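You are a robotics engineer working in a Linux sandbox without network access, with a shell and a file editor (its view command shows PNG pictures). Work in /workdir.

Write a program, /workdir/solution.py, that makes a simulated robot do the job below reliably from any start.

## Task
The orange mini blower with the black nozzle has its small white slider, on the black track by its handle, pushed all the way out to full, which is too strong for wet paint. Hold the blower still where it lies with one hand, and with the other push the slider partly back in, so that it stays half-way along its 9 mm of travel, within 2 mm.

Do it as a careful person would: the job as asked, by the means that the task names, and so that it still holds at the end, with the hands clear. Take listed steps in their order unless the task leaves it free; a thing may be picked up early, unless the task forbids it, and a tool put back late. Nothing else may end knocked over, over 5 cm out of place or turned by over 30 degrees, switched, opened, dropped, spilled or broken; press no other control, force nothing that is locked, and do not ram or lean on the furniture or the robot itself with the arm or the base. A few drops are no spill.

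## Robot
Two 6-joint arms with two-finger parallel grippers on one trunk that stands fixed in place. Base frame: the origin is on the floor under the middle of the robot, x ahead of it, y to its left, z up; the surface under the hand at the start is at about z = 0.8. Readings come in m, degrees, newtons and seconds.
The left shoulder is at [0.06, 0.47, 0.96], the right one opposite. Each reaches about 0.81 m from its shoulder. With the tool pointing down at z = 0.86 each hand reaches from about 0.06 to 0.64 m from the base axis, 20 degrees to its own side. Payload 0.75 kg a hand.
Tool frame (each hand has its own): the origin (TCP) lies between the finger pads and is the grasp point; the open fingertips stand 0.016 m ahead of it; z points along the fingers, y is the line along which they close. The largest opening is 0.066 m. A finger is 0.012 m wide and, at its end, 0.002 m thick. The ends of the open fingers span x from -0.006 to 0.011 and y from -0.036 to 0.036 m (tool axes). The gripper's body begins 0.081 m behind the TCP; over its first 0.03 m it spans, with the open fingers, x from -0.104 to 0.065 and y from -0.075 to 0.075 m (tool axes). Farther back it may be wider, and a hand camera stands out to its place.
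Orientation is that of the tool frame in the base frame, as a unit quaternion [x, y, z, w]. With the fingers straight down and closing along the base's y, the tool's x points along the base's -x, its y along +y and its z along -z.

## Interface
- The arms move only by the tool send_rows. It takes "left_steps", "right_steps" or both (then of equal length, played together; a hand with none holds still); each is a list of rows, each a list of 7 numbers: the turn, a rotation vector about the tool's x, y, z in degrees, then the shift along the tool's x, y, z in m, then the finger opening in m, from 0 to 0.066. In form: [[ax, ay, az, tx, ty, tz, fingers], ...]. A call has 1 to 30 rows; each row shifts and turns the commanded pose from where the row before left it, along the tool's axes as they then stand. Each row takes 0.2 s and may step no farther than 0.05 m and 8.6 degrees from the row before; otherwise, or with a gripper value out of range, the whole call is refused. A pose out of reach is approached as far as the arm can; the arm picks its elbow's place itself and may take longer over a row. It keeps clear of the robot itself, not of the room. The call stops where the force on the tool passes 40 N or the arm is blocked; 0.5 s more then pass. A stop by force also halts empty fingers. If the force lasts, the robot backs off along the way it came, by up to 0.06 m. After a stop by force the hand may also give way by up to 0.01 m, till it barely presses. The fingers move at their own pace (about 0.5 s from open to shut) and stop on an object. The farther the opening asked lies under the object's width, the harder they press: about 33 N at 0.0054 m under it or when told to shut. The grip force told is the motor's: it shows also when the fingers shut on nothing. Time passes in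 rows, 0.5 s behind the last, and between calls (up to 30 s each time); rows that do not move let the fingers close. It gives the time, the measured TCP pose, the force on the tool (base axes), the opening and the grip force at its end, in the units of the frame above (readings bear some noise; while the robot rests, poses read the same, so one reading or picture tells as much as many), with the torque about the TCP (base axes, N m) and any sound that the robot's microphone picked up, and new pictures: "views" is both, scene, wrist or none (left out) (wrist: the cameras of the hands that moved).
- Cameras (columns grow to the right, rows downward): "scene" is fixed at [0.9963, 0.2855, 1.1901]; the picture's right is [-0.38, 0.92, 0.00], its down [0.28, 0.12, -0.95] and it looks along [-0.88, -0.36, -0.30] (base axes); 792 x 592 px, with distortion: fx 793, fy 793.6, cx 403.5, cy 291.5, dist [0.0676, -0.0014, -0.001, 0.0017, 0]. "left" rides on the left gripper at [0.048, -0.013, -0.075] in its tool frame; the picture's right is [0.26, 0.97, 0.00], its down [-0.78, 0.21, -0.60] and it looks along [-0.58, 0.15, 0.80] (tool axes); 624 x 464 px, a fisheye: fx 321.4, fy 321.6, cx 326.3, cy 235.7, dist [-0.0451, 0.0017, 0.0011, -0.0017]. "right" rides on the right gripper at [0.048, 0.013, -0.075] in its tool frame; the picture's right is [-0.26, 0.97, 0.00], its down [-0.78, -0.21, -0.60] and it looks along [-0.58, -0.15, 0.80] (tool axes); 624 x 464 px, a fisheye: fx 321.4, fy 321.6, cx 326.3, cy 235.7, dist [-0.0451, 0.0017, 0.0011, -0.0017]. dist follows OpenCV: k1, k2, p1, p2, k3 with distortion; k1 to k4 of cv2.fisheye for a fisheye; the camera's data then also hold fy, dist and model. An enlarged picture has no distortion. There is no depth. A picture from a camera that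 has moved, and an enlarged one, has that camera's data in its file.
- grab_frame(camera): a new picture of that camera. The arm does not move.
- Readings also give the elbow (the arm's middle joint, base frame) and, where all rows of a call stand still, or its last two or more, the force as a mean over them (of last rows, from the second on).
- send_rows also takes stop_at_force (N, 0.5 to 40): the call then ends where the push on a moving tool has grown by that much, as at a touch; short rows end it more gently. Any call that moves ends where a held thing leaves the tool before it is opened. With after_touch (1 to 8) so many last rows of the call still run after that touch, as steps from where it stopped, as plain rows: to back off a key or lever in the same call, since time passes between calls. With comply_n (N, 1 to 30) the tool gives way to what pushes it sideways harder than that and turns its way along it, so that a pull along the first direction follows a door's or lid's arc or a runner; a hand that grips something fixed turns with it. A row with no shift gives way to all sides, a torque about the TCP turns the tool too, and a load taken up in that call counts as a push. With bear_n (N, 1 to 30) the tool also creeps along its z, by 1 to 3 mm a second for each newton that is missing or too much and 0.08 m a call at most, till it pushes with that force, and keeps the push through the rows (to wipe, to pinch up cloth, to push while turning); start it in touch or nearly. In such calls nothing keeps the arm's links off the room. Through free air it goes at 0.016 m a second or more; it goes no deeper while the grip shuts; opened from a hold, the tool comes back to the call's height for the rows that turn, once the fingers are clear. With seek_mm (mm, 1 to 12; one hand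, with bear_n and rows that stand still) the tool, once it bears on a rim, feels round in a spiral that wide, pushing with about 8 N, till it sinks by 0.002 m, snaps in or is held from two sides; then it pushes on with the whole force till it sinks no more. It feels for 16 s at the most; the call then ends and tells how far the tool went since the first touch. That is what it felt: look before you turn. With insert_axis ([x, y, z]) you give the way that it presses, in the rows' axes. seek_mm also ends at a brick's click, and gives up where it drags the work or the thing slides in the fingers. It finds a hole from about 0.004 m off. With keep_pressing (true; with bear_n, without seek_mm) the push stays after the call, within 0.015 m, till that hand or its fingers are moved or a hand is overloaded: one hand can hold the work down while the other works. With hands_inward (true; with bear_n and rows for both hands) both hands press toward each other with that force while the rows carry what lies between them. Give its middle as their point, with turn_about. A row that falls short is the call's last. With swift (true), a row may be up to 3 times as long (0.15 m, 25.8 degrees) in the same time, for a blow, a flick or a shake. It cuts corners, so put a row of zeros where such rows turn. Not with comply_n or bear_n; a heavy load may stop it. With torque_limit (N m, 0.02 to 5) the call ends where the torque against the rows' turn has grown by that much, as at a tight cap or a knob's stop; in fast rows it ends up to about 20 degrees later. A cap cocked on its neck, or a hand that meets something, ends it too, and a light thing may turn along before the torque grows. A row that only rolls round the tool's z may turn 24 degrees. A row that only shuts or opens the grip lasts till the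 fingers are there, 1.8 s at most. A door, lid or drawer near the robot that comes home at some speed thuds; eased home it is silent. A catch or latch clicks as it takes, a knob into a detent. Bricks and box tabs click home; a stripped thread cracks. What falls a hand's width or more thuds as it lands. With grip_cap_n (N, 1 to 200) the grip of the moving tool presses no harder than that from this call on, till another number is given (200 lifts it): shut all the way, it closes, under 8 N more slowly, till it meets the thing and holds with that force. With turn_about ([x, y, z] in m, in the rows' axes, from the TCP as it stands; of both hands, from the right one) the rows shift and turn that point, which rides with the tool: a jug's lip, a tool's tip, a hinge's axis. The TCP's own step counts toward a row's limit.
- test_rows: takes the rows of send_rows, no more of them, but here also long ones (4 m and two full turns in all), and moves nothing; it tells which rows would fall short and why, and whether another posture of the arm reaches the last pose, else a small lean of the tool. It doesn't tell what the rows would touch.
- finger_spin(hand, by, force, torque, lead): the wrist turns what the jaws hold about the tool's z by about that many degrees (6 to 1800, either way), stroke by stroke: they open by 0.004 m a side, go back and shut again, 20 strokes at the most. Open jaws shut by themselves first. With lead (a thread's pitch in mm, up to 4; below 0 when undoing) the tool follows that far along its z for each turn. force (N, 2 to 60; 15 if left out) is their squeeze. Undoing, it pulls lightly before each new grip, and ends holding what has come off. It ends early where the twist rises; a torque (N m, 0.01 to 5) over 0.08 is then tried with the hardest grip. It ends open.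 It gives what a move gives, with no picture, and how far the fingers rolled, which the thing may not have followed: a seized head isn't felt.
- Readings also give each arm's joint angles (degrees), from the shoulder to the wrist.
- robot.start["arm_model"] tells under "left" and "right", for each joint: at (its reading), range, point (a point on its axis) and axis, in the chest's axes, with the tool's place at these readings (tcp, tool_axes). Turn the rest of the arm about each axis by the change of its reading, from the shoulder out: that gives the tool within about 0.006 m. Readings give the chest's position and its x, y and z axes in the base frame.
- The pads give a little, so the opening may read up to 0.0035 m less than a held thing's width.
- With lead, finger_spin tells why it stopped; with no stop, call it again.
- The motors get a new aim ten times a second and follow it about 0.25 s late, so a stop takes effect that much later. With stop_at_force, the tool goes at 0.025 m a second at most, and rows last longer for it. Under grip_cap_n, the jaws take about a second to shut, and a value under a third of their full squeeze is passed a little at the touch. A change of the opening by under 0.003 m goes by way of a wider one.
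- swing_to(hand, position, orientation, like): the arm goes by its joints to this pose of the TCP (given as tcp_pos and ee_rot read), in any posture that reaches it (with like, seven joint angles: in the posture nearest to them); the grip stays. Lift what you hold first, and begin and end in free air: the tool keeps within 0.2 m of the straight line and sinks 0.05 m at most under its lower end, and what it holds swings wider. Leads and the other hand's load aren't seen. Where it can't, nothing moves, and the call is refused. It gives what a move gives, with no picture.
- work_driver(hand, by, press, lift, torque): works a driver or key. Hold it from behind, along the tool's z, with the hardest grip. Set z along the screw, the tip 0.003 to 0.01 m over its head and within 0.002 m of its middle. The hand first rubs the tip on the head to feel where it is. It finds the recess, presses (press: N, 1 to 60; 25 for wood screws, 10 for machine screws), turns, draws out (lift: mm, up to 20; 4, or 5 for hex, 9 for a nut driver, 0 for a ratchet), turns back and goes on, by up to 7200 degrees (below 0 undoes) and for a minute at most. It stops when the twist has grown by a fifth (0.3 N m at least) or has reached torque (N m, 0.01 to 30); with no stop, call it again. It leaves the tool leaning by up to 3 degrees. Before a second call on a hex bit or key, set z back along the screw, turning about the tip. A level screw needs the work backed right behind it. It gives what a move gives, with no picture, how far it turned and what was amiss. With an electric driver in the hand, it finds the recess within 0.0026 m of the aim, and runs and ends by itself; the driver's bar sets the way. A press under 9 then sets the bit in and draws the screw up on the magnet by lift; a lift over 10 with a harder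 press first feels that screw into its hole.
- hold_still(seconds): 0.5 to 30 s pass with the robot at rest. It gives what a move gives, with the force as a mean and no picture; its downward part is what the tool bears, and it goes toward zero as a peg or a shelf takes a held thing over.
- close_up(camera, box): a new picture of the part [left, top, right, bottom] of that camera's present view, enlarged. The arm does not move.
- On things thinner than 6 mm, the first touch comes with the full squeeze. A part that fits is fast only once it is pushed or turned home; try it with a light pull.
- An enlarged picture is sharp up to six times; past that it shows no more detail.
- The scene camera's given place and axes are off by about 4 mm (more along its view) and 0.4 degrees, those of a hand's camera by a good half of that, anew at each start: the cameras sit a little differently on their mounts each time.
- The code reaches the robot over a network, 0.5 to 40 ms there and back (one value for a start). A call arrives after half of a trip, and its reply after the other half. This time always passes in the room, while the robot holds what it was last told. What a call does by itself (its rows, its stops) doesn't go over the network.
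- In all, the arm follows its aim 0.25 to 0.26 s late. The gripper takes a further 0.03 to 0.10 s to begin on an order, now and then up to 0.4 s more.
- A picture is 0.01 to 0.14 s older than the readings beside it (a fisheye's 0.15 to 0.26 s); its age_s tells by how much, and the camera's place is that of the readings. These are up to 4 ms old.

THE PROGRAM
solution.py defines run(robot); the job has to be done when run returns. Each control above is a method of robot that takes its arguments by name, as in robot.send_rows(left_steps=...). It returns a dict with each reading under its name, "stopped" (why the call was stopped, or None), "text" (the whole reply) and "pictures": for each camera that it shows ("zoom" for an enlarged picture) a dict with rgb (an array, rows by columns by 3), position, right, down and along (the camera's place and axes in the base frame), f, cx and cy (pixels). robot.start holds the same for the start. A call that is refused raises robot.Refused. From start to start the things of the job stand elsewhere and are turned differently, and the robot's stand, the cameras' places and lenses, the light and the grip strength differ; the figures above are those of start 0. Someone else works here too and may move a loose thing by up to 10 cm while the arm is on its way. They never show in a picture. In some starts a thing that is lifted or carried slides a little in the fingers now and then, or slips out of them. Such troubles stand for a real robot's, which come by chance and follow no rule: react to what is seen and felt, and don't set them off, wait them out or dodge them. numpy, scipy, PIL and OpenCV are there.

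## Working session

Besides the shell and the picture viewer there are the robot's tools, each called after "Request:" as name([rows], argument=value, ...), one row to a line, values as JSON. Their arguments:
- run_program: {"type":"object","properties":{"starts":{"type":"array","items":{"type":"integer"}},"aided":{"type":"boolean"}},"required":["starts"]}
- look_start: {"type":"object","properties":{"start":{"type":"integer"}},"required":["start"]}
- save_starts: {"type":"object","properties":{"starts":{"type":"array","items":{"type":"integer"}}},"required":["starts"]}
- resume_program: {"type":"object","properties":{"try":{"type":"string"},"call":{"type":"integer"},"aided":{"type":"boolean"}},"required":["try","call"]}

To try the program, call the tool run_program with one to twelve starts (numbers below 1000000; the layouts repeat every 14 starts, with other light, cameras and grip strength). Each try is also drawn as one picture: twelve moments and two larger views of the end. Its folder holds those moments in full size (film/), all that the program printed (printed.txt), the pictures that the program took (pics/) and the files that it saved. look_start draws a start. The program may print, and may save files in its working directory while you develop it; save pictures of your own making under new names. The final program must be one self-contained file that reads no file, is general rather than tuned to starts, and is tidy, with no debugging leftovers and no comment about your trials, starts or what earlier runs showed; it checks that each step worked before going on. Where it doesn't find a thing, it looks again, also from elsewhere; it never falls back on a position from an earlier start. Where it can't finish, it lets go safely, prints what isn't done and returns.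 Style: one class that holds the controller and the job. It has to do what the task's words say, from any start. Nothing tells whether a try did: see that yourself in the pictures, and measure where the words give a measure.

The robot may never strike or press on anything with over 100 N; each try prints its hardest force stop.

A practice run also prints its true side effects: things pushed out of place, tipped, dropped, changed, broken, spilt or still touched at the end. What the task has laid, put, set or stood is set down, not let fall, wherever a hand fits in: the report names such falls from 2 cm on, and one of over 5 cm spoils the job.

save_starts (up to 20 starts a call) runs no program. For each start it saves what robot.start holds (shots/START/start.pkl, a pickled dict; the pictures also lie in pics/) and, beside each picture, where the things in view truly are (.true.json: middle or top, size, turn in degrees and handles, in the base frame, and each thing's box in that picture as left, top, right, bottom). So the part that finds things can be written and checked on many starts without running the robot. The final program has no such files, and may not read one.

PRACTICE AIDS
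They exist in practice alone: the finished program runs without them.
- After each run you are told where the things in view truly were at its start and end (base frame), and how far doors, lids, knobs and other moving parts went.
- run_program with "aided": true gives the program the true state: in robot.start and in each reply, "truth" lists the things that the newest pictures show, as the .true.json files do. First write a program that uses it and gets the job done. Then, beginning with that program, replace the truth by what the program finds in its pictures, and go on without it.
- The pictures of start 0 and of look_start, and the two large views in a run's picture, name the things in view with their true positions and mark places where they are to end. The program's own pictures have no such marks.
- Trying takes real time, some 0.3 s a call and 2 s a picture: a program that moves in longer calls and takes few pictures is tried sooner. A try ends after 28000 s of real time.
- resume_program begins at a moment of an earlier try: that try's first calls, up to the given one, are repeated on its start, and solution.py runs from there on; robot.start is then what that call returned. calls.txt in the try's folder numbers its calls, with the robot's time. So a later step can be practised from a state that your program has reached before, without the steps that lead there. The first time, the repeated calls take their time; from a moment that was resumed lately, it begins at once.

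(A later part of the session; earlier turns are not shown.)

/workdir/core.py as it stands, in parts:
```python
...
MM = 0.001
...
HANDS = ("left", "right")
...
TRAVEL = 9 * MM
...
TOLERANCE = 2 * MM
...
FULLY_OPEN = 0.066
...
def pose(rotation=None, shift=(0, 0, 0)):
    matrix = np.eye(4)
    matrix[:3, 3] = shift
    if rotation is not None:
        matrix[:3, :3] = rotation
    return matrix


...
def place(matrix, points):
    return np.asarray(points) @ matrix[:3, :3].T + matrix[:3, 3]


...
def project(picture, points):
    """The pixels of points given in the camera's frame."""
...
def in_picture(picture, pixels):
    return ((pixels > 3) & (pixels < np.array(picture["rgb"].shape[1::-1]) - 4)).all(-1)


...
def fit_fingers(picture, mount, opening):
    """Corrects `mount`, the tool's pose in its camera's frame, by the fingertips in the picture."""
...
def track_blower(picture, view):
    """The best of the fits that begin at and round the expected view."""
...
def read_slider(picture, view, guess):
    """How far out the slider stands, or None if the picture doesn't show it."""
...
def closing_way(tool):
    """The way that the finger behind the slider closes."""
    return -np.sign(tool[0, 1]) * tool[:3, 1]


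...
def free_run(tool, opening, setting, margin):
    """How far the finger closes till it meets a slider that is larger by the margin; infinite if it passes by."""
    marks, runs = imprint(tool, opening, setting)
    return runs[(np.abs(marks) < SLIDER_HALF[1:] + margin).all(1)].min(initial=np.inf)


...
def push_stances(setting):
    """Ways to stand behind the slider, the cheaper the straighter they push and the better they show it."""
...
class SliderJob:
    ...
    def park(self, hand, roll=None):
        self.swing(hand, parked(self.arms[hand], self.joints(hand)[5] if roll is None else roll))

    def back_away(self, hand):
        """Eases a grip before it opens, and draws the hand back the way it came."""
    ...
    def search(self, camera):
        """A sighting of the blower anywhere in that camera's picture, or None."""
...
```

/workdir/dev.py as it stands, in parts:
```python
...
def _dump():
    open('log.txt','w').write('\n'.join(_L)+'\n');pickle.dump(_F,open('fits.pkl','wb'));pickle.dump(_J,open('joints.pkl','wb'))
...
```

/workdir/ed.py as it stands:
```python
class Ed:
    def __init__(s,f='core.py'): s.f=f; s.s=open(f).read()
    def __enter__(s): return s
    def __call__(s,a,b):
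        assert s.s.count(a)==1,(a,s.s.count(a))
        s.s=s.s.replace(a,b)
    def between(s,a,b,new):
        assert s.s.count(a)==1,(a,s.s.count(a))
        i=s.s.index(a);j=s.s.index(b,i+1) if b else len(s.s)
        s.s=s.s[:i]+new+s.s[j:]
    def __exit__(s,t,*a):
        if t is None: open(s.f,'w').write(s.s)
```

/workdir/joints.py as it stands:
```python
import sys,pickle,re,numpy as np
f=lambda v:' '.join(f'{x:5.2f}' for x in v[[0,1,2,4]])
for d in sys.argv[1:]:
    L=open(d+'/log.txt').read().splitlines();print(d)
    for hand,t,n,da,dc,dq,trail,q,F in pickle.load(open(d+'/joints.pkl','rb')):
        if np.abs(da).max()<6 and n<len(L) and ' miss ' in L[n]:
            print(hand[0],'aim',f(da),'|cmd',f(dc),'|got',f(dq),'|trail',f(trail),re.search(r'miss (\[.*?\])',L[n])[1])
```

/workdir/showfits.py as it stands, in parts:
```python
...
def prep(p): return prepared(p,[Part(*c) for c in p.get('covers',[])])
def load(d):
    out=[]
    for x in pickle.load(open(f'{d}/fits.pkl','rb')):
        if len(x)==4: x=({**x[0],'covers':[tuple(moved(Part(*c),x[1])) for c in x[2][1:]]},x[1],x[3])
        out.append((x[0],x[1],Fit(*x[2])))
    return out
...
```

Request:
run_program(starts=[23,37,26,27,38,25])

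```text
start 23: the program ran to its end; ended at 101 s after 81 calls; force stops 0; side effects: none; picture: runs/013_start23/film.png
truly, at the start (base frame, m): mini blower middle [0.437, -0.171, 0.824], turned 123.0 degrees; blower switch middle [0.383, -0.137, 0.843], slid to 0.009 (shut 0.0, open 0.009); blower cord middle [0.492, 0.126, 0.806]; wet coaster middle [0.595, 0.155, 0.863], turned 110.0 degrees; yoghurt pot middle [0.595, 0.155, 0.83], turned 30.0 degrees; mouth tube middle [0.621, -0.028, 0.811], turned -86.0 degrees; yoghurt pot middle [0.557, -0.377, 0.83], turned 170.0 degrees; wet coaster middle [0.585, 0.285, 0.863], turned 70.0 degrees; yoghurt pot middle [0.585, 0.285, 0.83], turned 30.0 degrees; oval painting middle [0.622, -0.368, 0.863], turned -105.0 degrees; yoghurt pot middle [0.656, -0.266, 0.83], turned -70.0 degrees
truly, at the end (base frame, m): mini blower middle [0.437, -0.171, 0.824], turned 122.0 degrees; blower switch middle [0.385, -0.14, 0.843], slid to 0.0047 (shut 0.0, open 0.009); blower cord middle [0.492, 0.126, 0.806]; wet coaster middle [0.595, 0.155, 0.863], turned 110.0 degrees; yoghurt pot middle [0.557, -0.377, 0.83], turned 170.0 degrees; yoghurt pot middle [0.595, 0.155, 0.83], turned 30.0 degrees; wet coaster middle [0.585, 0.285, 0.863], turned 70.0 degrees; oval painting middle [0.622, -0.368, 0.863], turned -105.0 degrees; yoghurt pot middle [0.585, 0.285, 0.83], turned 30.0 degrees; yoghurt pot middle [0.656, -0.266, 0.83], turned -70.0 degrees; mouth tube middle [0.621, -0.028, 0.811], turned -86.0 degrees
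truly, parts that move: blower switch slides from 0 (shut) to 9 (open) mm: 9 at the start, 4.7 to 9 on the way, 4.7 at the end
Done: the slider is 4.7 mm out; half-way is 4.5 mm.

start 37: the program ran to its end; ended at 98 s after 79 calls; force stops 0; side effects: none; picture: runs/013_start37/film.png
truly, at the start (base frame, m): mini blower middle [0.437, -0.171, 0.824], turned 123.0 degrees; blower switch middle [0.383, -0.137, 0.843], slid to 0.009 (shut 0.0, open 0.009); blower cord middle [0.492, 0.125, 0.806]; wet coaster middle [0.595, 0.155, 0.863], turned 110.0 degrees; yoghurt pot middle [0.595, 0.155, 0.83], turned 30.0 degrees; mouth tube middle [0.621, -0.029, 0.811], turned -86.0 degrees; yoghurt pot middle [0.557, -0.378, 0.83], turned 170.0 degrees; oval painting middle [0.622, -0.368, 0.863], turned -105.0 degrees; wet coaster middle [0.585, 0.285, 0.863], turned 70.0 degrees; yoghurt pot middle [0.585, 0.285, 0.83], turned 30.0 degrees; yoghurt pot middle [0.656, -0.266, 0.83], turned -70.0 degrees
truly, at the end (base frame, m): mini blower middle [0.437, -0.171, 0.824], turned 123.0 degrees; blower switch middle [0.385, -0.141, 0.843], slid to 0.0044 (shut 0.0, open 0.009); blower cord middle [0.492, 0.125, 0.806]; wet coaster middle [0.595, 0.155, 0.863], turned 110.0 degrees; yoghurt pot middle [0.557, -0.378, 0.83], turned 170.0 degrees; yoghurt pot middle [0.595, 0.155, 0.83], turned 30.0 degrees; wet coaster middle [0.585, 0.285, 0.863], turned 70.0 degrees; oval painting middle [0.622, -0.368, 0.863], turned -105.0 degrees; yoghurt pot middle [0.585, 0.285, 0.83], turned 30.0 degrees; yoghurt pot middle [0.656, -0.266, 0.83], turned -70.0 degrees; mouth tube middle [0.621, -0.029, 0.811], turned -86.0 degrees
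truly, parts that move: blower switch slides from 0 (shut) to 9 (open) mm: 9 at the start, 4.4 to 9 on the way, 4.4 at the end
Done: the slider is 4.4 mm out; half-way is 4.5 mm.

start 26: the program ran to its end; ended at 97 s after 75 calls; force stops 0; side effects: none; picture: runs/013_start26/film.png
truly, at the start (base frame, m): mini blower middle [0.386, -0.126, 0.824], turned 9.0 degrees; blower switch middle [0.44, -0.09, 0.843], slid to 0.009 (shut 0.0, open 0.009); blower cord middle [0.494, 0.107, 0.806]; wet coaster middle [0.595, 0.155, 0.863], turned 110.0 degrees; yoghurt pot middle [0.595, 0.155, 0.83], turned 30.0 degrees; wet coaster middle [0.585, 0.285, 0.863], turned 70.0 degrees; yoghurt pot middle [0.557, -0.377, 0.83], turned 170.0 degrees; mouth tube middle [0.621, -0.028, 0.811], turned -86.0 degrees; yoghurt pot middle [0.585, 0.285, 0.83], turned 30.0 degrees
truly, at the end (base frame, m): mini blower middle [0.387, -0.125, 0.824], turned 8.0 degrees; blower switch middle [0.436, -0.091, 0.843], slid to 0.0047 (shut 0.0, open 0.009); blower cord middle [0.494, 0.107, 0.806]; wet coaster middle [0.595, 0.155, 0.863], turned 110.0 degrees; yoghurt pot middle [0.557, -0.377, 0.83], turned 170.0 degrees; yoghurt pot middle [0.595, 0.155, 0.83], turned 30.0 degrees; wet coaster middle [0.585, 0.285, 0.863], turned 70.0 degrees; yoghurt pot middle [0.585, 0.285, 0.83], turned 30.0 degrees; oval painting middle [0.622, -0.368, 0.863], turned -105.0 degrees; yoghurt pot middle [0.656, -0.266, 0.83], turned -70.0 degrees; mouth tube middle [0.621, -0.028, 0.811], turned -86.0 degrees
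truly, parts that move: blower switch slides from 0 (shut) to 9 (open) mm: 9 at the start, 4.7 to 9 on the way, 4.7 at the end
Done: the slider is 4.6 mm out; half-way is 4.5 mm.

start 27: the program ran to its end; ended at 89 s after 69 calls; force stops 0; side effects: none; picture: runs/013_start27/film.png
truly, at the start (base frame, m): mini blower middle [0.377, -0.136, 0.824], turned -156.0 degrees; blower switch middle [0.335, -0.184, 0.843], slid to 0.009 (shut 0.0, open 0.009); blower cord middle [0.45, 0.066, 0.807]; yoghurt pot middle [0.557, -0.427, 0.83], turned 170.0 degrees; oval painting middle [0.622, -0.418, 0.863], turned -105.0 degrees; wet coaster middle [0.595, 0.105, 0.863], turned 110.0 degrees; yoghurt pot middle [0.595, 0.105, 0.83], turned 30.0 degrees; spare paint cup middle [0.557, -0.689, 0.824], turned -90.0 degrees; mouth tube middle [0.621, -0.078, 0.811], turned -86.0 degrees; wet coaster middle [0.585, 0.235, 0.863], turned 70.0 degrees; yoghurt pot middle [0.656, -0.316, 0.83], turned -70.0 degrees; yoghurt pot middle [0.585, 0.235, 0.83], turned 30.0 degrees; cup of white paint middle [0.628, -0.686, 0.824], turned -50.0 degrees; cup of black paint middle [0.535, -0.795, 0.843], turned -90.0 degrees
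truly, at the end (base frame, m): mini blower middle [0.376, -0.135, 0.824], turned -154.0 degrees; blower switch middle [0.339, -0.183, 0.843], slid to 0.0049 (shut 0.0, open 0.009); blower cord middle [0.449, 0.067, 0.807]; wet coaster middle [0.595, 0.105, 0.863], turned 110.0 degrees; wet coaster middle [0.585, 0.235, 0.863], turned 70.0 degrees; yoghurt pot middle [0.595, 0.105, 0.83], turned 30.0 degrees; yoghurt pot middle [0.585, 0.235, 0.83], turned 30.0 degrees; yoghurt pot middle [0.557, -0.427, 0.83], turned 170.0 degrees; oval painting middle [0.622, -0.418, 0.863], turned -105.0 degrees; yoghurt pot middle [0.656, -0.316, 0.83], turned -70.0 degrees; mouth tube middle [0.621, -0.078, 0.811], turned -86.0 degrees; blower plug middle [0.532, 0.44, 0.845], turned -90.0 degrees
truly, parts that move: blower switch slides from 0 (shut) to 9 (open) mm: 9 at the start, 4.9 to 9 on the way, 4.9 at the end
Done: the slider is 5.0 mm out; half-way is 4.5 mm.

start 38: the program ran to its end; ended at 96 s after 79 calls; force stops 0; side effects: none; picture: runs/013_start38/film.png
truly, at the start (base frame, m): mini blower middle [0.419, -0.009, 0.825], turned 34.0 degrees; blower switch middle [0.451, 0.046, 0.845], slid to 0.009 (shut 0.0, open 0.009); blower cord middle [0.502, 0.15, 0.807]; wet coaster middle [0.595, 0.155, 0.863], turned 110.0 degrees; yoghurt pot middle [0.595, 0.155, 0.83], turned 30.0 degrees; wet coaster middle [0.585, 0.285, 0.863], turned 70.0 degrees; yoghurt pot middle [0.585, 0.285, 0.83], turned 30.0 degrees; mouth tube middle [0.621, -0.029, 0.811], turned -86.0 degrees; yoghurt pot middle [0.557, -0.378, 0.83], turned 170.0 degrees; yoghurt pot middle [0.656, -0.266, 0.83], turned -70.0 degrees; blower plug middle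 [0.532, 0.49, 0.845], turned -90.0 degrees; oval painting middle [0.622, -0.368, 0.863], turned -105.0 degrees
truly, at the end (base frame, m): mini blower middle [0.418, -0.009, 0.825], turned 34.0 degrees; blower switch middle [0.447, 0.043, 0.845], slid to 0.0044 (shut 0.0, open 0.009); blower cord middle [0.502, 0.15, 0.807]; wet coaster middle [0.595, 0.155, 0.863], turned 110.0 degrees; wet coaster middle [0.585, 0.285, 0.863], turned 70.0 degrees; yoghurt pot middle [0.595, 0.155, 0.83], turned 30.0 degrees; yoghurt pot middle [0.585, 0.285, 0.83], turned 30.0 degrees; yoghurt pot middle [0.557, -0.378, 0.83], turned 170.0 degrees; oval painting middle [0.622, -0.368, 0.863], turned -105.0 degrees; yoghurt pot middle [0.656, -0.266, 0.83], turned -70.0 degrees; mouth tube middle [0.621, -0.029, 0.811], turned -86.0 degrees; blower plug middle [0.532, 0.49, 0.845], turned -90.0 degrees
truly, parts that move: blower switch slides from 0 (shut) to 9 (open) mm: 9 at the start, 4.4 to 9 on the way, 4.4 at the end; spinner knob turns from 0 (shut) to 90 (open) degrees: 0 at the start, 0 to 0 on the way, 0 at the end
Done: the slider is 4.3 mm out; half-way is 4.5 mm.

start 25: the program ran to its end; ended at 122 s after 96 calls; force stops 0; side effects: none; picture: runs/013_start25/film.png
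truly, at the start (base frame, m): mini blower middle [0.332, 0.024, 0.824], turned 54.0 degrees; blower switch middle [0.345, 0.087, 0.843], slid to 0.009 (shut 0.0, open 0.009); blower cord middle [0.47, 0.191, 0.806]; wet coaster middle [0.595, 0.205, 0.863], turned 110.0 degrees; wet coaster middle [0.585, 0.335, 0.863], turned 70.0 degrees; yoghurt pot middle [0.595, 0.205, 0.83], turned 30.0 degrees; yoghurt pot middle [0.585, 0.335, 0.83], turned 30.0 degrees; mouth tube middle [0.621, 0.022, 0.811], turned -86.0 degrees
truly, at the end (base frame, m): mini blower middle [0.333, 0.024, 0.824], turned 54.0 degrees; blower switch middle [0.342, 0.083, 0.843], slid to 0.0043 (shut 0.0, open 0.009); blower cord middle [0.47, 0.191, 0.806]; wet coaster middle [0.595, 0.205, 0.863], turned 110.0 degrees; yoghurt pot middle [0.595, 0.205, 0.83], turned 30.0 degrees; wet coaster middle [0.585, 0.335, 0.863], turned 70.0 degrees; yoghurt pot middle [0.557, -0.327, 0.83], turned 170.0 degrees; yoghurt pot middle [0.585, 0.335, 0.83], turned 30.0 degrees; oval painting middle [0.622, -0.318, 0.863], turned -105.0 degrees; yoghurt pot middle [0.656, -0.216, 0.83], turned -70.0 degrees; mouth tube middle [0.621, 0.022, 0.811], turned -86.0 degrees; blower plug middle [0.532, 0.54, 0.845], turned -90.0 degrees
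truly, parts that move: blower switch slides from 0 (shut) to 9 (open) mm: 9 at the start, 4.3 to 9 on the way, 4.3 at the end
Trouble: the blower isn't where the right hand last saw it.
Done: the slider is 4.3 mm out; half-way is 4.5 mm.
```

```bash
cd /workdir && cat > summ.py <<'E'
import sys,glob,re
for d in sorted(glob.glob(f'runs/{sys.argv[1]}_start*'),key=lambda d:int(d.split('start')[1])):
    L=open(d+'/log.txt').read().splitlines()
    q=[float(m) for l in L for m in re.findall(r' q ([0-9.]+)',l)]
    jm=[float(m) for l in L for m in re.findall(r'jump ([0-9.]+)',l)]
    H=[l for l in L if ' miss ' in l and 'tip' not in l]
    P=[re.search(r'miss \[(.*?)\]',l)[1].split()[2] for l in L if ' miss ' in l and 'tip' in l and 'g [66' in l][3:]
    S=[b.split()[1][:3] for a,b in zip(L,L[1:]) if 'slider' in b and ' miss ' in a]
    print(d[14:],int(d.split('start')[1])%14,*[l[10:] for l in L if l.startswith('plan')][-1:],'minq',min(q),'jump',max(jm or [0]),'nos',sum('False' in l for l in L),'H',len(H)-4,'P',*P,'S',*S)
E
python3 summ.py 013; grep -v slider runs/013_start25/log.txt | head -24 | cut -c1-110
```

```text
23 9 right x-56 roll25 g47 skew-20 rise32 tilts [29, 44] minq 0.87 jump 3.6 nos 0 H 2 P -2.9 -0.8 -1. -3.1 -4.5 -2.2 0. 0. S 9.0 8.8 7.3 5.8 5.8 4.5
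25 11 right x-81 roll32 g40 skew-0 rise16 tilts [36, 22] minq 0.82 jump 5.0 nos 0 H 4 P -1.9 0.4 0.3 S 8.8 8.8 7.1 6.1 4.2
26 12 left x-84 roll24 g50 skew-20 rise16 tilts [24, 35] minq 0.89 jump 3.6 nos 0 H 2 P -5.1 -0.9 -1.6 S 9.0 8.9 9.0 8.0 6.8 5.5 4.6
27 13 left x-69 roll40 g38 skew10 rise12 tilts [40, 27] minq 0.82 jump 5.3 nos 0 H 2 P 0.3 0.6 1.6 S 9.0 8.8 6.1 4.6
37 9 right x-67 roll24 g48 skew-20 rise32 tilts [29, 39] minq 0.85 jump 6.3 nos 0 H 5 P -2.8 -0.7 -0.7 S 8.9 8.8 7.8 6.5 6.2 4.2
38 10 right x-68 roll25 g48 skew10 rise16 tilts [30, 29] minq 0.87 jump 3.0 nos 0 H 4 P -2.2 -0.6 -0.6 S 8.9 8.8 8.3 6.6 5.1 5.1 4.3
search scene True #0 q 0.88 0.50 [345.2  28.1] 54.5
cal left [-0.4 -1.2  0.7]
search left True #1 q 0.95 0.77 [346.5  24.9] 55.9
cal right [ 3.2 -0.5 -3.2]
search right True #2 q 0.90 0.65 [332.2  25.9] 57.4
plan hold right x-84 roll40 g38 skew10 rise16 tilts [40, 18]
search right True #3 q 0.94 0.77 [344.6  33.1] 56.9
plan hold right x-84 roll40 g38 skew10 rise16 tilts [40, 18]
 34.8 #4 r miss [ 0.5 -1.  45.6] jump 5.0 q 0.95 0.43 g [37.6 38.1] 0.1 B [56.8 -1.8 -0.7] H [304.8 -47.3 864.
 36.7 #5 r miss [-1.7  5.7 24.8] jump 0.3 q 0.91 0.34 g [37.6 38.1] 0.0 B [56.9 -1.7 -0.7] H [290.5 -35.4 853.
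 38.3 #6 r miss [-0.1 -0.   6.6] jump 0.5 q 0.82 0.18 g [37.6 38.1] 0.1 B [55.8 -2.7 -1.1] H [284.3 -32.3 835.
LOOKFAIL 7 (np.float64(0.7928571428571428), np.float64(0.1665))
search scene True #8 q 0.88 0.50 [345.2  28.1] 54.5
search left True #9 q 0.94 0.78 [346.5  25.1] 55.9
search right True #10 q 0.89 0.65 [331.8  25.9] 57.4
plan hold right x-81 roll32 g40 skew-0 rise16 tilts [35, 22]
search right True #11 q 0.89 0.60 [335.3  30.7] 57.1
plan hold right x-81 roll32 g40 skew-0 rise16 tilts [35, 22]
 72.7 #12 r miss [ 4.5 -6.4 46.8] jump 0.7 q 0.88 0.52 g [39.6 40. ] 0.0 B [57.1 -1.2 -0.9] H [292.4 -43.4 874
 74.5 #13 r miss [ 3.5 -3.3 22.1] jump 0.4 q 0.93 0.54 g [39.6 40. ] 0.1 B [57.1 -1.3 -0.8] H [287.5 -33.3 852
 75.9 #14 r miss [ 1.2 -1.1  7.4] jump 0.4 q 0.90 0.52 g [39.6 40. ] 0.0 B [57.1 -1.2 -0.8] H [284.1 -28.5 839
 77.3 #15 r miss [ 0.2 -0.1  1.3] jump 0.2 q 0.89 0.52 g [39.6 40. ] 0.0 B [57.1 -1.1 -0.8] H [282.4 -26.5 833
 82.3 #16 r miss [-0.7  0.   0.2] jump 0.4 q 0.85 0.31 g [ 0. 22.] 9.7 B [57.7 -1.1 -0.9] H [282.  -26.8 832. 
search left True #17 q 0.93 0.84 [342.8  25.7] 56.4
```

```bash
cd /workdir && python3 showfits.py runs/013_start25 5 7 16; python3 joints.py runs/013_start23 runs/013_start26 runs/013_start27 | grep -v "^x" | tail -40; grep -A1 " miss " runs/013_start27/log.txt | tail -8; grep -A1 " miss " runs/013_start37/log.txt | tail -10
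```

```text
runs/013_start23
r aim  1.43 -4.20 -0.43 -4.03 |cmd  1.43 -4.20 -0.43 -4.03 |got  1.63 -4.34 -0.87 -3.70 |trail  0.11 -0.42 -0.09 -0.62 [ 1.3  2.9 21.3]
r aim  0.34 -2.00  0.11 -2.00 |cmd  0.34 -2.00  0.44 -2.00 |got  0.32 -1.97 -0.04 -2.44 |trail  0.12 -0.46  0.39 -0.18 [0.4 4.9 8.4]
r aim  0.20 -0.75  0.43 -0.99 |cmd  0.20 -0.75  0.43 -1.01 |got  0.07 -0.86  0.19 -0.83 |trail  0.24 -0.35  0.63 -0.36 [-0.4  2.5  2.7]
r aim  0.11 -0.18  0.30 -0.41 |cmd  0.11 -0.22  0.30 -0.41 |got  0.14 -0.05  0.44 -0.36 |trail  0.21 -0.53  0.49 -0.41 [ 0.1 -0.1  1. ]
l aim -0.69 -4.39 -4.63 -0.28 |cmd -0.69 -4.39 -4.78 -0.28 |got -0.58 -4.48 -4.88 -0.62 |trail -0.17 -0.59 -0.04 -0.50 [ 11.1  12.6 -24.4]
l aim -0.54 -2.47 -2.41  0.06 |cmd -0.54 -2.47 -2.67  0.23 |got -0.63 -2.28 -2.27 -0.03 |trail -0.07 -0.77 -0.44 -0.24 [  4.8   3.3 -10.6]
l aim -0.10 -1.22 -1.28 -0.00 |cmd -0.10 -1.22 -1.28  0.01 |got -0.03 -1.32 -1.46  0.10 |trail -0.14 -0.67 -0.25 -0.33 [ 0.9  1.9 -2.9]
l aim -0.10 -0.27 -0.19 -0.12 |cmd -0.10 -0.27 -0.24 -0.12 |got -0.14 -0.36 -0.45 -0.10 |trail -0.10 -0.58 -0.05 -0.35 [-0.7  0.2 -0.8]
l aim -0.02 -0.67 -1.16  0.41 |cmd -0.08 -1.48 -1.89  0.90 |got  0.01 -0.45 -1.31  0.61 |trail -0.06 -0.63 -0.15 -0.15 [ 0.5 -0.2 -4.5]
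l aim  0.05 -0.33 -0.07 -0.20 |cmd  0.16 -0.33 -0.22 -0.25 |got -0.00 -0.58 -0.94  0.45 |trail  0.10 -0.38  0.57 -0.84 [-1.3 -0.5 -2.2]
l aim  0.03  0.07  0.52 -0.38 |cmd  0.03  0.26  0.52 -0.38 |got  0.06  0.01  0.67 -0.92 |trail  0.08 -0.12  0.43 -0.30 [-1.9 -0.9  0. ]
runs/013_start26
l aim -0.42 -3.58 -0.94 -2.74 |cmd -0.42 -3.58 -1.66 -2.74 |got -0.47 -3.86 -1.56 -2.64 |trail -0.18 -0.22  0.32 -0.88 [ 0.4 -3.5 21.7]
l aim -0.11 -1.86 -0.91 -0.79 |cmd -0.11 -2.04 -1.53 -0.79 |got -0.14 -1.66 -0.79 -1.58 |trail -0.15 -0.60 -0.42 -0.09 [-0.6 -4.4  9.3]
l aim -0.05 -0.47  0.52 -0.99 |cmd -0.05 -0.47  1.19 -1.10 |got -0.08 -0.43  0.48 -0.96 |trail -0.12 -0.64  0.29 -0.23 [-0.1 -1.7  3.3]
l aim -0.01 -0.17  0.20 -0.36 |cmd -0.01 -0.17  0.20 -0.36 |got -0.03 -0.23  0.08 -0.31 |trail -0.10 -0.57  0.41 -0.28 [-0.2 -0.8  0.9]
r aim  1.31  1.21  4.15 -4.01 |cmd  1.31  1.21  4.15 -4.01 |got  1.21  1.22  4.10 -4.02 |trail  0.18  2.47  0.93 -0.32 [  8.8  11.6 -21.3]
r aim  0.66 -0.29  1.96 -2.19 |cmd  0.66 -1.16  1.96 -2.19 |got  0.79  0.08  1.85 -2.12 |trail  0.04  1.24  1.03 -0.39 [  3.5   3.9 -11. ]
r aim  0.23 -0.22  1.01 -1.19 |cmd  0.24 -0.89  1.01 -1.19 |got  0.24 -0.02  1.10 -1.32 |trail  0.04  0.37  0.95 -0.26 [ 1.9  1.5 -5.1]
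r aim  0.09 -0.04  0.58 -0.58 |cmd  0.10 -0.18  0.58 -0.58 |got  0.12 -0.03  0.77 -0.75 |trail  0.02  0.22  0.75 -0.09 [ 0.3  0.4 -0.9]
runs/013_start27
l aim -0.15 -3.19 -3.96  1.12 |cmd -0.15 -3.19 -4.05  1.40 |got -0.13 -3.33 -4.01  1.08 |trail -0.14 -0.46 -0.25  0.09 [0.5 0.3 7.3]
l aim -0.11 -1.19 -1.56  0.33 |cmd -0.11 -1.19 -1.61  0.33 |got -0.24 -0.97 -1.40  0.30 |trail -0.01 -0.68 -0.46  0.12 [-1.2  1.1  3.3]
l aim  0.06 -0.48 -0.50  0.03 |cmd  0.12 -0.48 -0.50  0.03 |got  0.03 -0.71 -0.83  0.17 |trail  0.08 -0.45 -0.13 -0.03 [-1.2  0.4  0. ]
r aim  1.61 -3.60  0.62 -4.46 |cmd  1.61 -3.81  0.86 -4.97 |got  1.68 -3.73  0.46 -4.65 |trail  0.12 -0.28  0.41 -0.01 [  3.3  -7.7 -21.1]
r aim  0.58 -2.15  0.14 -1.94 |cmd  0.58 -2.27  0.14 -2.13 |got  0.57 -2.34  0.20 -2.36 |trail  0.12 -0.21  0.35  0.23 [ 0.6 -3.  -6.3]
r aim  0.31 -0.69  0.07 -0.77 |cmd  0.31 -0.88  0.07 -1.20 |got  0.20 -0.98  0.04 -1.02 |trail  0.23 -0.12  0.38  0.05 [-0.4 -2.   0.3]
r aim  0.26  0.02  0.00 -0.09 |cmd  0.26  0.09  0.00 -0.34 |got  0.20  0.01 -0.03 -0.13 |trail  0.29 -0.03  0.41 -0.16 [-0.5 -1.3  0.6]
 55.7 #14 r miss [-0.4 -2.   0.3] jump 0.4 q 0.92 0.97 g [66.  65.9] 0.0 B [-153.8    0.8    1.3] H [ 438.4 -117.3  834.4] tip 12.4
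 56.9 #15 r miss [-0.5 -1.3  0.6] jump 0.4 q 0.92 0.96 g [66.  65.9] 0.1 B [-153.8    0.7    1.3] H [ 438.4 -117.3  834.4] tip 12.4
 58.1 #16 r miss [-0.7 -3.3  1.6] jump 0.5 q 0.92 0.99 g [66.  65.9] 0.0 B [-153.8    0.7    1.3] H [ 438.4 -117.3  834.4] tip 12.1
   slider 8.8
 59.5 #17 r miss [-1.4 -3.8  2. ] jump 0.3 q 0.93 0.98 g [56.3 56.2] 0.3 B [-153.9    0.6    1.4] H [ 438.5 -117.3  834.4] tip 6.6
   slider 6.1
 60.8 #18 r miss [ 1.4 -3.   1. ] jump 0.4 q 0.93 0.96 g [52.6 53. ] 0.1 B [-154.     0.7    1.4] H [ 438.5 -117.3  834.4] tip 5.0
   slider 4.62
 61.7 #19 l miss [-0.3  0.6 -0.7] jump 0.1 q 0.96 0.70 g [66.  66.1] 0.1 B [119.2   1.6  -5. ] H [ 449.6 -229.4  833.8] tip 12.3
   slider 8.82
 63.3 #20 l miss [-0.3  1.5 -0.5] jump 0.4 q 0.94 0.65 g [55.7 55.9] 0.1 B [119.1   1.5  -5.1] H [ 449.6 -229.4  833.8] tip 7.8
   slider 7.83
 64.5 #21 l miss [ 0.7  1.2 -1.2] jump 0.1 q 0.95 0.63 g [53.3 52.8] 0.0 B [119.    1.6  -5.1] H [ 449.6 -229.5  833.8] tip 6.3
   slider 6.5
 65.7 #22 l miss [ 2.8  2.3 -2. ] jump 0.2 q 0.95 0.63 g [51.  50.9] 0.0 B [119.    1.6  -5.1] H [ 449.6 -229.5  833.9] tip 6.0
   slider 6.22
 66.9 #23 l miss [ 2.9  2.  -2.2] jump 0.1 q 0.94 0.61 g [48.6 48.3] 0.2 B [118.9   1.6  -5. ] H [ 449.6 -229.5  833.9] tip 4.9
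   slider 4.26
```

View /workdir/v/fits.png

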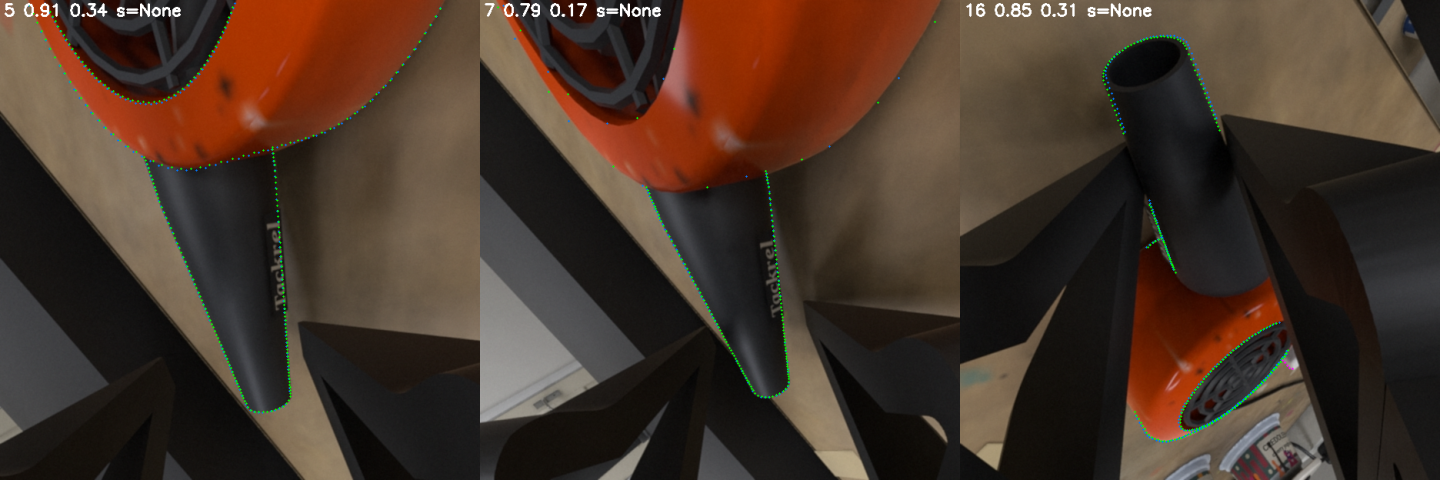

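```bash
cd /workdir && python3 - <<'E'
from ed import Ed
with Ed() as rep:
    rep("+ 1, 500)","+ 1, 10000)")
    rep('''    points, normals, owner = map(np.concatenate, (points, normals, owner))
''','''    inside = in_picture(picture, project(picture, place(view, np.concatenate(points))))
    points, normals, owner = (np.concatenate(pieces)[inside] for pieces in (points, normals, owner))
''')
    rep('''    shown &= in_picture(picture, project(picture, place(view, points)))
''','')
    rep('''            if free_run(tool, width, setting, -MM) < -2.5 * MM:
                break
            run = max(free_run(tool, width, setting, MM), 0) - nudge * closing_way(tool)[0]
''','''            run = max(free_run(tool, width, setting, MM), 0) - nudge * closing_way(tool)[0]
            run = min(run, free_run(tool, width, GOAL - 0.7 * TOLERANCE, MM))  # too far, whatever the reading says
            if run <= 0 or self.readings[f"{hand}_finger_force"] > PUSH_N:
                break
''')
    rep("GRIP_N = 12\n","GRIP_N = 12\nPUSH_N = 8  # a slider that needs more isn't forced\n")
    rep.between("    def clear_hands(","    # ----",'''    def withdraw(self, hand):
        if hand in self.at_blower:
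            self.back_away(hand)
        self.opening[hand] = FULLY_OPEN
        self.park(hand)

    def clear_hands(self):
        try:
            self.withdraw(self.pusher)
        finally:
            self.withdraw(self.holder)

''')
E
cat > fault.py <<'E'

# ---- fault injection
class Faulty(Dev):
    def __init__(s,robot):
        super().__init__(robot);s.n=0;s.g=0
    def search(s,c):
        return None if c=='scene' and 'noscene' in MODE else super().search(c)
    def survey(s):
        o=super().survey();s.n+=1
        if 'moved' in MODE and s.n==1:
            s.blower=pose(shift=[-.05,.07,0])@s.blower;s.blower_for=dict.fromkeys(HANDS,s.blower)
        return o
    def send(s,hand,rows,**k):
        if 'stop' in MODE and hand==s.pusher and hand in s.at_blower:
            s.g+=1
            if s.g==3: k['stop_at_force']=0.5
        super().send(hand,rows,**k)
    def close_finger(s):
        if 'half' in MODE and s.n==1:
            global GOAL
            GOAL=7*MM
            try: super().close_finger()
            finally: GOAL=TRAVEL/2
            raise RuntimeError('injected')
        return super().close_finger()
def run(robot):
    try: Faulty(robot).run()
    finally: _dump()
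E
python3 - <<'E'
import sys;sys.path.insert(0,'/workdir')
import os;os.chdir('/workdir')
from showfits import *
import time
F=load('runs/013_start25')
for i in (5,6,7,16):
    t=time.time();f=track_blower(prep(F[i][0]),F[i][1]);print(i,f[1:],time.time()-t)
p=prep(F[5][0])
for v in (pose(shift=[0,0,-.2]),pose(shift=[1,0,.2]),pose(shift=[0,0,.01])):
    t=time.time();print(track_blower(p,v)[1:],read_slider(p,v,TRAVEL),time.time()-t)
print(fit_fingers(p,pose(shift=[1,0,.1]),.066)[1:] if 0 else '')
print(KDTree(np.zeros((0,3))).query(np.zeros((2,3)),distance_upper_bound=.07))
print([len(push_stances(s*MM)) for s in (5.9,7,9,10)])
E
sed -n 305,325p core.py
(cat core.py dev.py fault.py; echo "MODE=['noscene','half']") > solution.py
```

```text
5 (np.float64(0.9228486646884273), np.float64(0.4665)) 0.08735322952270508
6 (np.float64(0.8929663608562691), np.float64(0.438)) 0.10297942161560059
7 (np.float64(0.8895522388059701), np.float64(0.447)) 0.10088586807250977
16 (np.float64(0.8541666666666666), np.float64(0.3075)) 0.04972195625305176
(0.0, 0.0) None 0.09531593322753906
(0.0, 0.0) None 0.017986059188842773
(0.0, 0.0) None 0.013010740280151367

(array([inf, inf]), array([0, 0]))
[1367, 1391, 1604, 1583]
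    rates = edge_rates(picture, view, points + shift, normals) @ axes.T
    for _ in range(6):
        pixels = project(picture, place(view, points + shift))
        miss, clarity = find_edges(picture, pixels, normals, colours, int(4 * slack))
        weighted = rates.T * clarity / (1 + (miss / slack) ** 2)
        shift = shift + np.linalg.solve(weighted @ rates + np.eye(len(axes)) / MM ** 2, weighted @ miss) @ axes
    return shift, (clarity > 0.1) & (np.abs(miss) < 1.5 * slack)


def fit_fingers(picture, mount, opening):
    """Corrects `mount`, the tool's pose in its camera's frame, by the fingertips in the picture."""
    edge = outline({**picture, "covers": []}, mount, fingers(opening), [], 1.2 * MM)
    edge = [column[edge[0][:, 2] > -0.015] for column in edge]
    sides = [edge[0][:, 1] > 0, edge[0][:, 1] < 0]
    if min(side.sum() for side in sides) < 25:
        return Fit(mount, 0.0, 0.0)
    shift = best_shift(picture, mount, edge, np.mgrid[-9:9.1:0.9, -9:9.1:0.9, -10:10.1:1].reshape(3, -1).T * MM)
    shift, confirmed = refine_shift(picture, mount, edge, shift, np.eye(3))
    return Fit(mount @ pose(shift=shift), min(confirmed[side].mean() for side in sides), confirmed.sum() * 1.2 * MM)
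```

Request:
run_program(starts=[7,9,0,3])

```text
start 7: the program ran to its end; ended at 164 s after 126 calls; force stops 0; side effects: none; picture: runs/014_start7/film.png
truly, at the start (base frame, m): mini blower middle [0.441, -0.1, 0.824], turned 154.0 degrees; blower switch middle [0.377, -0.1, 0.843], slid to 0.009 (shut 0.0, open 0.009); yoghurt pot middle [0.557, -0.327, 0.83], turned 170.0 degrees; oval painting middle [0.622, -0.318, 0.863], turned -105.0 degrees; blower cord middle [0.473, 0.207, 0.807]; yoghurt pot middle [0.656, -0.216, 0.83], turned -70.0 degrees; wet coaster middle [0.595, 0.205, 0.863], turned 110.0 degrees; spare paint cup middle [0.557, -0.589, 0.824], turned -90.0 degrees; yoghurt pot middle [0.595, 0.205, 0.83], turned 30.0 degrees; cup of white paint middle [0.628, -0.586, 0.824], turned -50.0 degrees; mouth tube middle [0.621, 0.022, 0.811], turned -86.0 degrees; wet coaster middle [0.585, 0.335, 0.863], turned 70.0 degrees
truly, at the end (base frame, m): mini blower middle [0.439, -0.103, 0.824], turned 148.0 degrees; blower switch middle [0.379, -0.098, 0.843], slid to 0.0047 (shut 0.0, open 0.009); blower cord middle [0.474, 0.207, 0.807]; wet coaster middle [0.595, 0.205, 0.863], turned 110.0 degrees; yoghurt pot middle [0.557, -0.327, 0.83], turned 170.0 degrees; yoghurt pot middle [0.595, 0.205, 0.83], turned 30.0 degrees; wet coaster middle [0.585, 0.335, 0.863], turned 70.0 degrees; oval painting middle [0.622, -0.318, 0.863], turned -105.0 degrees; yoghurt pot middle [0.585, 0.335, 0.83], turned 30.0 degrees; yoghurt pot middle [0.656, -0.216, 0.83], turned -70.0 degrees; mouth tube middle [0.621, 0.022, 0.811], turned -86.0 degrees
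truly, parts that move: blower switch slides from 0 (shut) to 9 (open) mm: 9 at the start, 4.7 to 9 on the way, 4.7 at the end
Trouble: injected.
Done: the slider is 4.7 mm out; half-way is 4.5 mm.

start 9: the program ran to its end; ended at 180 s after 138 calls; force stops 0; side effects: none; picture: runs/014_start9/film.png
truly, at the start (base frame, m): mini blower middle [0.437, -0.171, 0.824], turned 123.0 degrees; blower switch middle [0.383, -0.137, 0.843], slid to 0.009 (shut 0.0, open 0.009); yoghurt pot middle [0.557, -0.378, 0.83], turned 170.0 degrees; oval painting middle [0.622, -0.368, 0.863], turned -105.0 degrees; blower cord middle [0.492, 0.125, 0.806]; wet coaster middle [0.595, 0.155, 0.863], turned 110.0 degrees; yoghurt pot middle [0.656, -0.266, 0.83], turned -70.0 degrees; yoghurt pot middle [0.595, 0.155, 0.83], turned 30.0 degrees; mouth tube middle [0.621, -0.029, 0.811], turned -86.0 degrees; wet coaster middle [0.585, 0.285, 0.863], turned 70.0 degrees
truly, at the end (base frame, m): mini blower middle [0.437, -0.171, 0.824], turned 123.0 degrees; blower switch middle [0.385, -0.141, 0.843], slid to 0.0051 (shut 0.0, open 0.009); blower cord middle [0.492, 0.125, 0.806]; wet coaster middle [0.595, 0.155, 0.863], turned 110.0 degrees; wet coaster middle [0.585, 0.285, 0.863], turned 70.0 degrees; yoghurt pot middle [0.557, -0.378, 0.83], turned 170.0 degrees; yoghurt pot middle [0.595, 0.155, 0.83], turned 30.0 degrees; yoghurt pot middle [0.585, 0.285, 0.83], turned 30.0 degrees; oval painting middle [0.622, -0.368, 0.863], turned -105.0 degrees; yoghurt pot middle [0.656, -0.266, 0.83], turned -70.0 degrees; mouth tube middle [0.621, -0.029, 0.811], turned -86.0 degrees
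truly, parts that move: blower switch slides from 0 (shut) to 9 (open) mm: 9 at the start, 5.1 to 9 on the way, 5.1 at the end
Trouble: injected.
Done: the slider is 4.9 mm out; half-way is 4.5 mm.

start 0: the program ran to its end; ended at 164 s after 118 calls; force stops 0; side effects: none; picture: runs/014_start0/film.png
truly, at the start (base frame, m): mini blower middle [0.472, 0.013, 0.824], turned 79.0 degrees; blower switch middle [0.456, 0.075, 0.843], slid to 0.009 (shut 0.0, open 0.009); blower cord middle [0.513, 0.242, 0.808]; wet coaster middle [0.595, 0.255, 0.863], turned 110.0 degrees; yoghurt pot middle [0.595, 0.255, 0.83], turned 30.0 degrees; wet coaster middle [0.585, 0.385, 0.863], turned 70.0 degrees; yoghurt pot middle [0.557, -0.277, 0.83], turned 170.0 degrees; yoghurt pot middle [0.585, 0.385, 0.83], turned 30.0 degrees; mouth tube middle [0.621, 0.072, 0.811], turned -86.0 degrees; oval painting middle [0.622, -0.268, 0.863], turned -105.0 degrees; yoghurt pot middle [0.656, -0.166, 0.83], turned -70.0 degrees
truly, at the end (base frame, m): mini blower middle [0.47, 0.012, 0.824], turned 78.0 degrees; blower switch middle [0.455, 0.07, 0.843], slid to 0.0041 (shut 0.0, open 0.009); blower cord middle [0.513, 0.242, 0.808]; yoghurt pot middle [0.557, -0.277, 0.83], turned 170.0 degrees; wet coaster middle [0.595, 0.255, 0.863], turned 110.0 degrees; oval painting middle [0.622, -0.268, 0.863], turned -105.0 degrees; yoghurt pot middle [0.595, 0.255, 0.83], turned 30.0 degrees; yoghurt pot middle [0.656, -0.166, 0.83], turned -70.0 degrees; wet coaster middle [0.585, 0.385, 0.863], turned 70.0 degrees; mouth tube middle [0.621, 0.072, 0.811], turned -86.0 degrees; yoghurt pot middle [0.585, 0.385, 0.83], turned 30.0 degrees
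truly, parts that move: blower switch slides from 0 (shut) to 9 (open) mm: 9 at the start, 4.1 to 9 on the way, 4.1 at the end
Trouble: injected.
Done: the slider is 4.1 mm out; half-way is 4.5 mm.

start 3: the program ran to its end; ended at 173 s after 130 calls; force stops 0; side effects: none; picture: runs/014_start3/film.png
truly, at the start (base frame, m): mini blower middle [0.45, -0.168, 0.824], turned 10.0 degrees; blower switch middle [0.503, -0.132, 0.843], slid to 0.009 (shut 0.0, open 0.009); yoghurt pot middle [0.557, -0.377, 0.83], turned 170.0 degrees; blower cord middle [0.506, 0.114, 0.809]; oval painting middle [0.622, -0.368, 0.863], turned -105.0 degrees; yoghurt pot middle [0.656, -0.266, 0.83], turned -70.0 degrees; wet coaster middle [0.595, 0.155, 0.863], turned 110.0 degrees; yoghurt pot middle [0.595, 0.155, 0.83], turned 30.0 degrees; mouth tube middle [0.621, -0.028, 0.811], turned -86.0 degrees; wet coaster middle [0.585, 0.285, 0.863], turned 70.0 degrees
truly, at the end (base frame, m): mini blower middle [0.451, -0.168, 0.824], turned 6.0 degrees; blower switch middle [0.501, -0.135, 0.843], slid to 0.0047 (shut 0.0, open 0.009); blower cord middle [0.506, 0.114, 0.809]; wet coaster middle [0.595, 0.155, 0.863], turned 110.0 degrees; yoghurt pot middle [0.557, -0.377, 0.83], turned 170.0 degrees; wet coaster middle [0.585, 0.285, 0.863], turned 70.0 degrees; yoghurt pot middle [0.595, 0.155, 0.83], turned 30.0 degrees; yoghurt pot middle [0.585, 0.285, 0.83], turned 30.0 degrees; oval painting middle [0.622, -0.368, 0.863], turned -105.0 degrees; yoghurt pot middle [0.656, -0.266, 0.83], turned -70.0 degrees; mouth tube middle [0.621, -0.028, 0.811], turned -86.0 degrees
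truly, parts that move: blower switch slides from 0 (shut) to 9 (open) mm: 9 at the start, 4.7 to 9 on the way, 4.7 at the end
Trouble: injected.
Done: the slider is 4.8 mm out; half-way is 4.5 mm.
```

```bash
cd /workdir && python3 summ.py 014; grep -E "search|g \[ 0" runs/014_start7/log.txt | cut -c1-120; (cat core.py dev.py fault.py; echo "MODE=['moved','stop']") > solution.py
```

```text
0 0 right x-76 roll0 g52 skew0 rise16 tilts [32, 29] minq 0.87 jump 3.1 nos 0 H 7 P -2.4 -1.2 -0.8 -47.9 -21.4 -9.2 -3.6 -3. -0.6 0.3 S 8.9 8.9 7.9 7.2 7.3 7.2 6.1 4.0
3 3 left x-78 roll40 g36 skew0 rise16 tilts [41, 29] minq 0.72 jump 2.1 nos 0 H 12 P -2.2 -2.5 2.2 0.6 0.5 -50.5 -19.2 -6.8 -2.4 -0.8 -0.3 S 9.0 9.0 8.1 7.2 7.2 7.2 5.7 4.8
7 7 right x-72 roll24 g52 skew-20 rise20 tilts [24, 37] minq 0.89 jump 6.4 nos 0 H 10 P -4.6 -3.1 -0. 0.2 -49. -21.5 -8.7 -2.7 -1.1 -0.2 S 8.9 8.8 8.2 7.1 7.2 7.2 6.8 5.5 4.7
9 9 right x-59 roll8 g55 skew40 rise24 tilts [8, 39] minq 0.87 jump 2.9 nos 0 H 6 P -3.6 -0.8 -1.2 -56.7 -27.1 -9. -1.7 -0.8 -5.4 -5.6 -5.4 -0.7 -5.3 -5.4 -0.4 -0.5 -0.5 -2.6 S 8.8 8.9 8.0 7.5 7.3 7.1 7.2 7.2 7.1 6.3 5.9 5.4 4.9
search left True #0 q 0.95 0.64 [431.6 -91.9] 152.1
search right True #1 q 0.95 0.80 [435.3 -95.4] 154.3
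search right True #2 q 0.96 0.96 [432.9 -95.2] 154.9
 43.7 #9 r miss [ 0.6 -0.7 -2.8] jump 4.2 q 0.96 0.56 g [ 0.  26.4] 9.7 B [152.   -1.1   1.1] H [ 471.7 -139.8  830.4]
search left True #10 q 0.89 0.75 [432.6 -98.2] 148.6
search left True #20 q 0.95 0.64 [431.3 -93.7] 148.5
search right True #21 q 0.96 0.81 [434.  -97.9] 150.8
search right True #22 q 0.96 0.94 [432.1 -97.4] 151.2
117.5 #29 r miss [ 0.8 -0.5 -2.7] jump 4.2 q 0.94 0.48 g [ 0. 24.] 10.6 B [148.6  -0.8   0.8] H [ 479.1 -150.4  830. ]
search left True #30 q 0.93 0.67 [429.4 -96.5] 146.0
search left True #40 q 0.95 0.65 [430.4 -94.3] 145.7
search right True #41 q 0.95 0.79 [433.7 -97.8] 148.0
```

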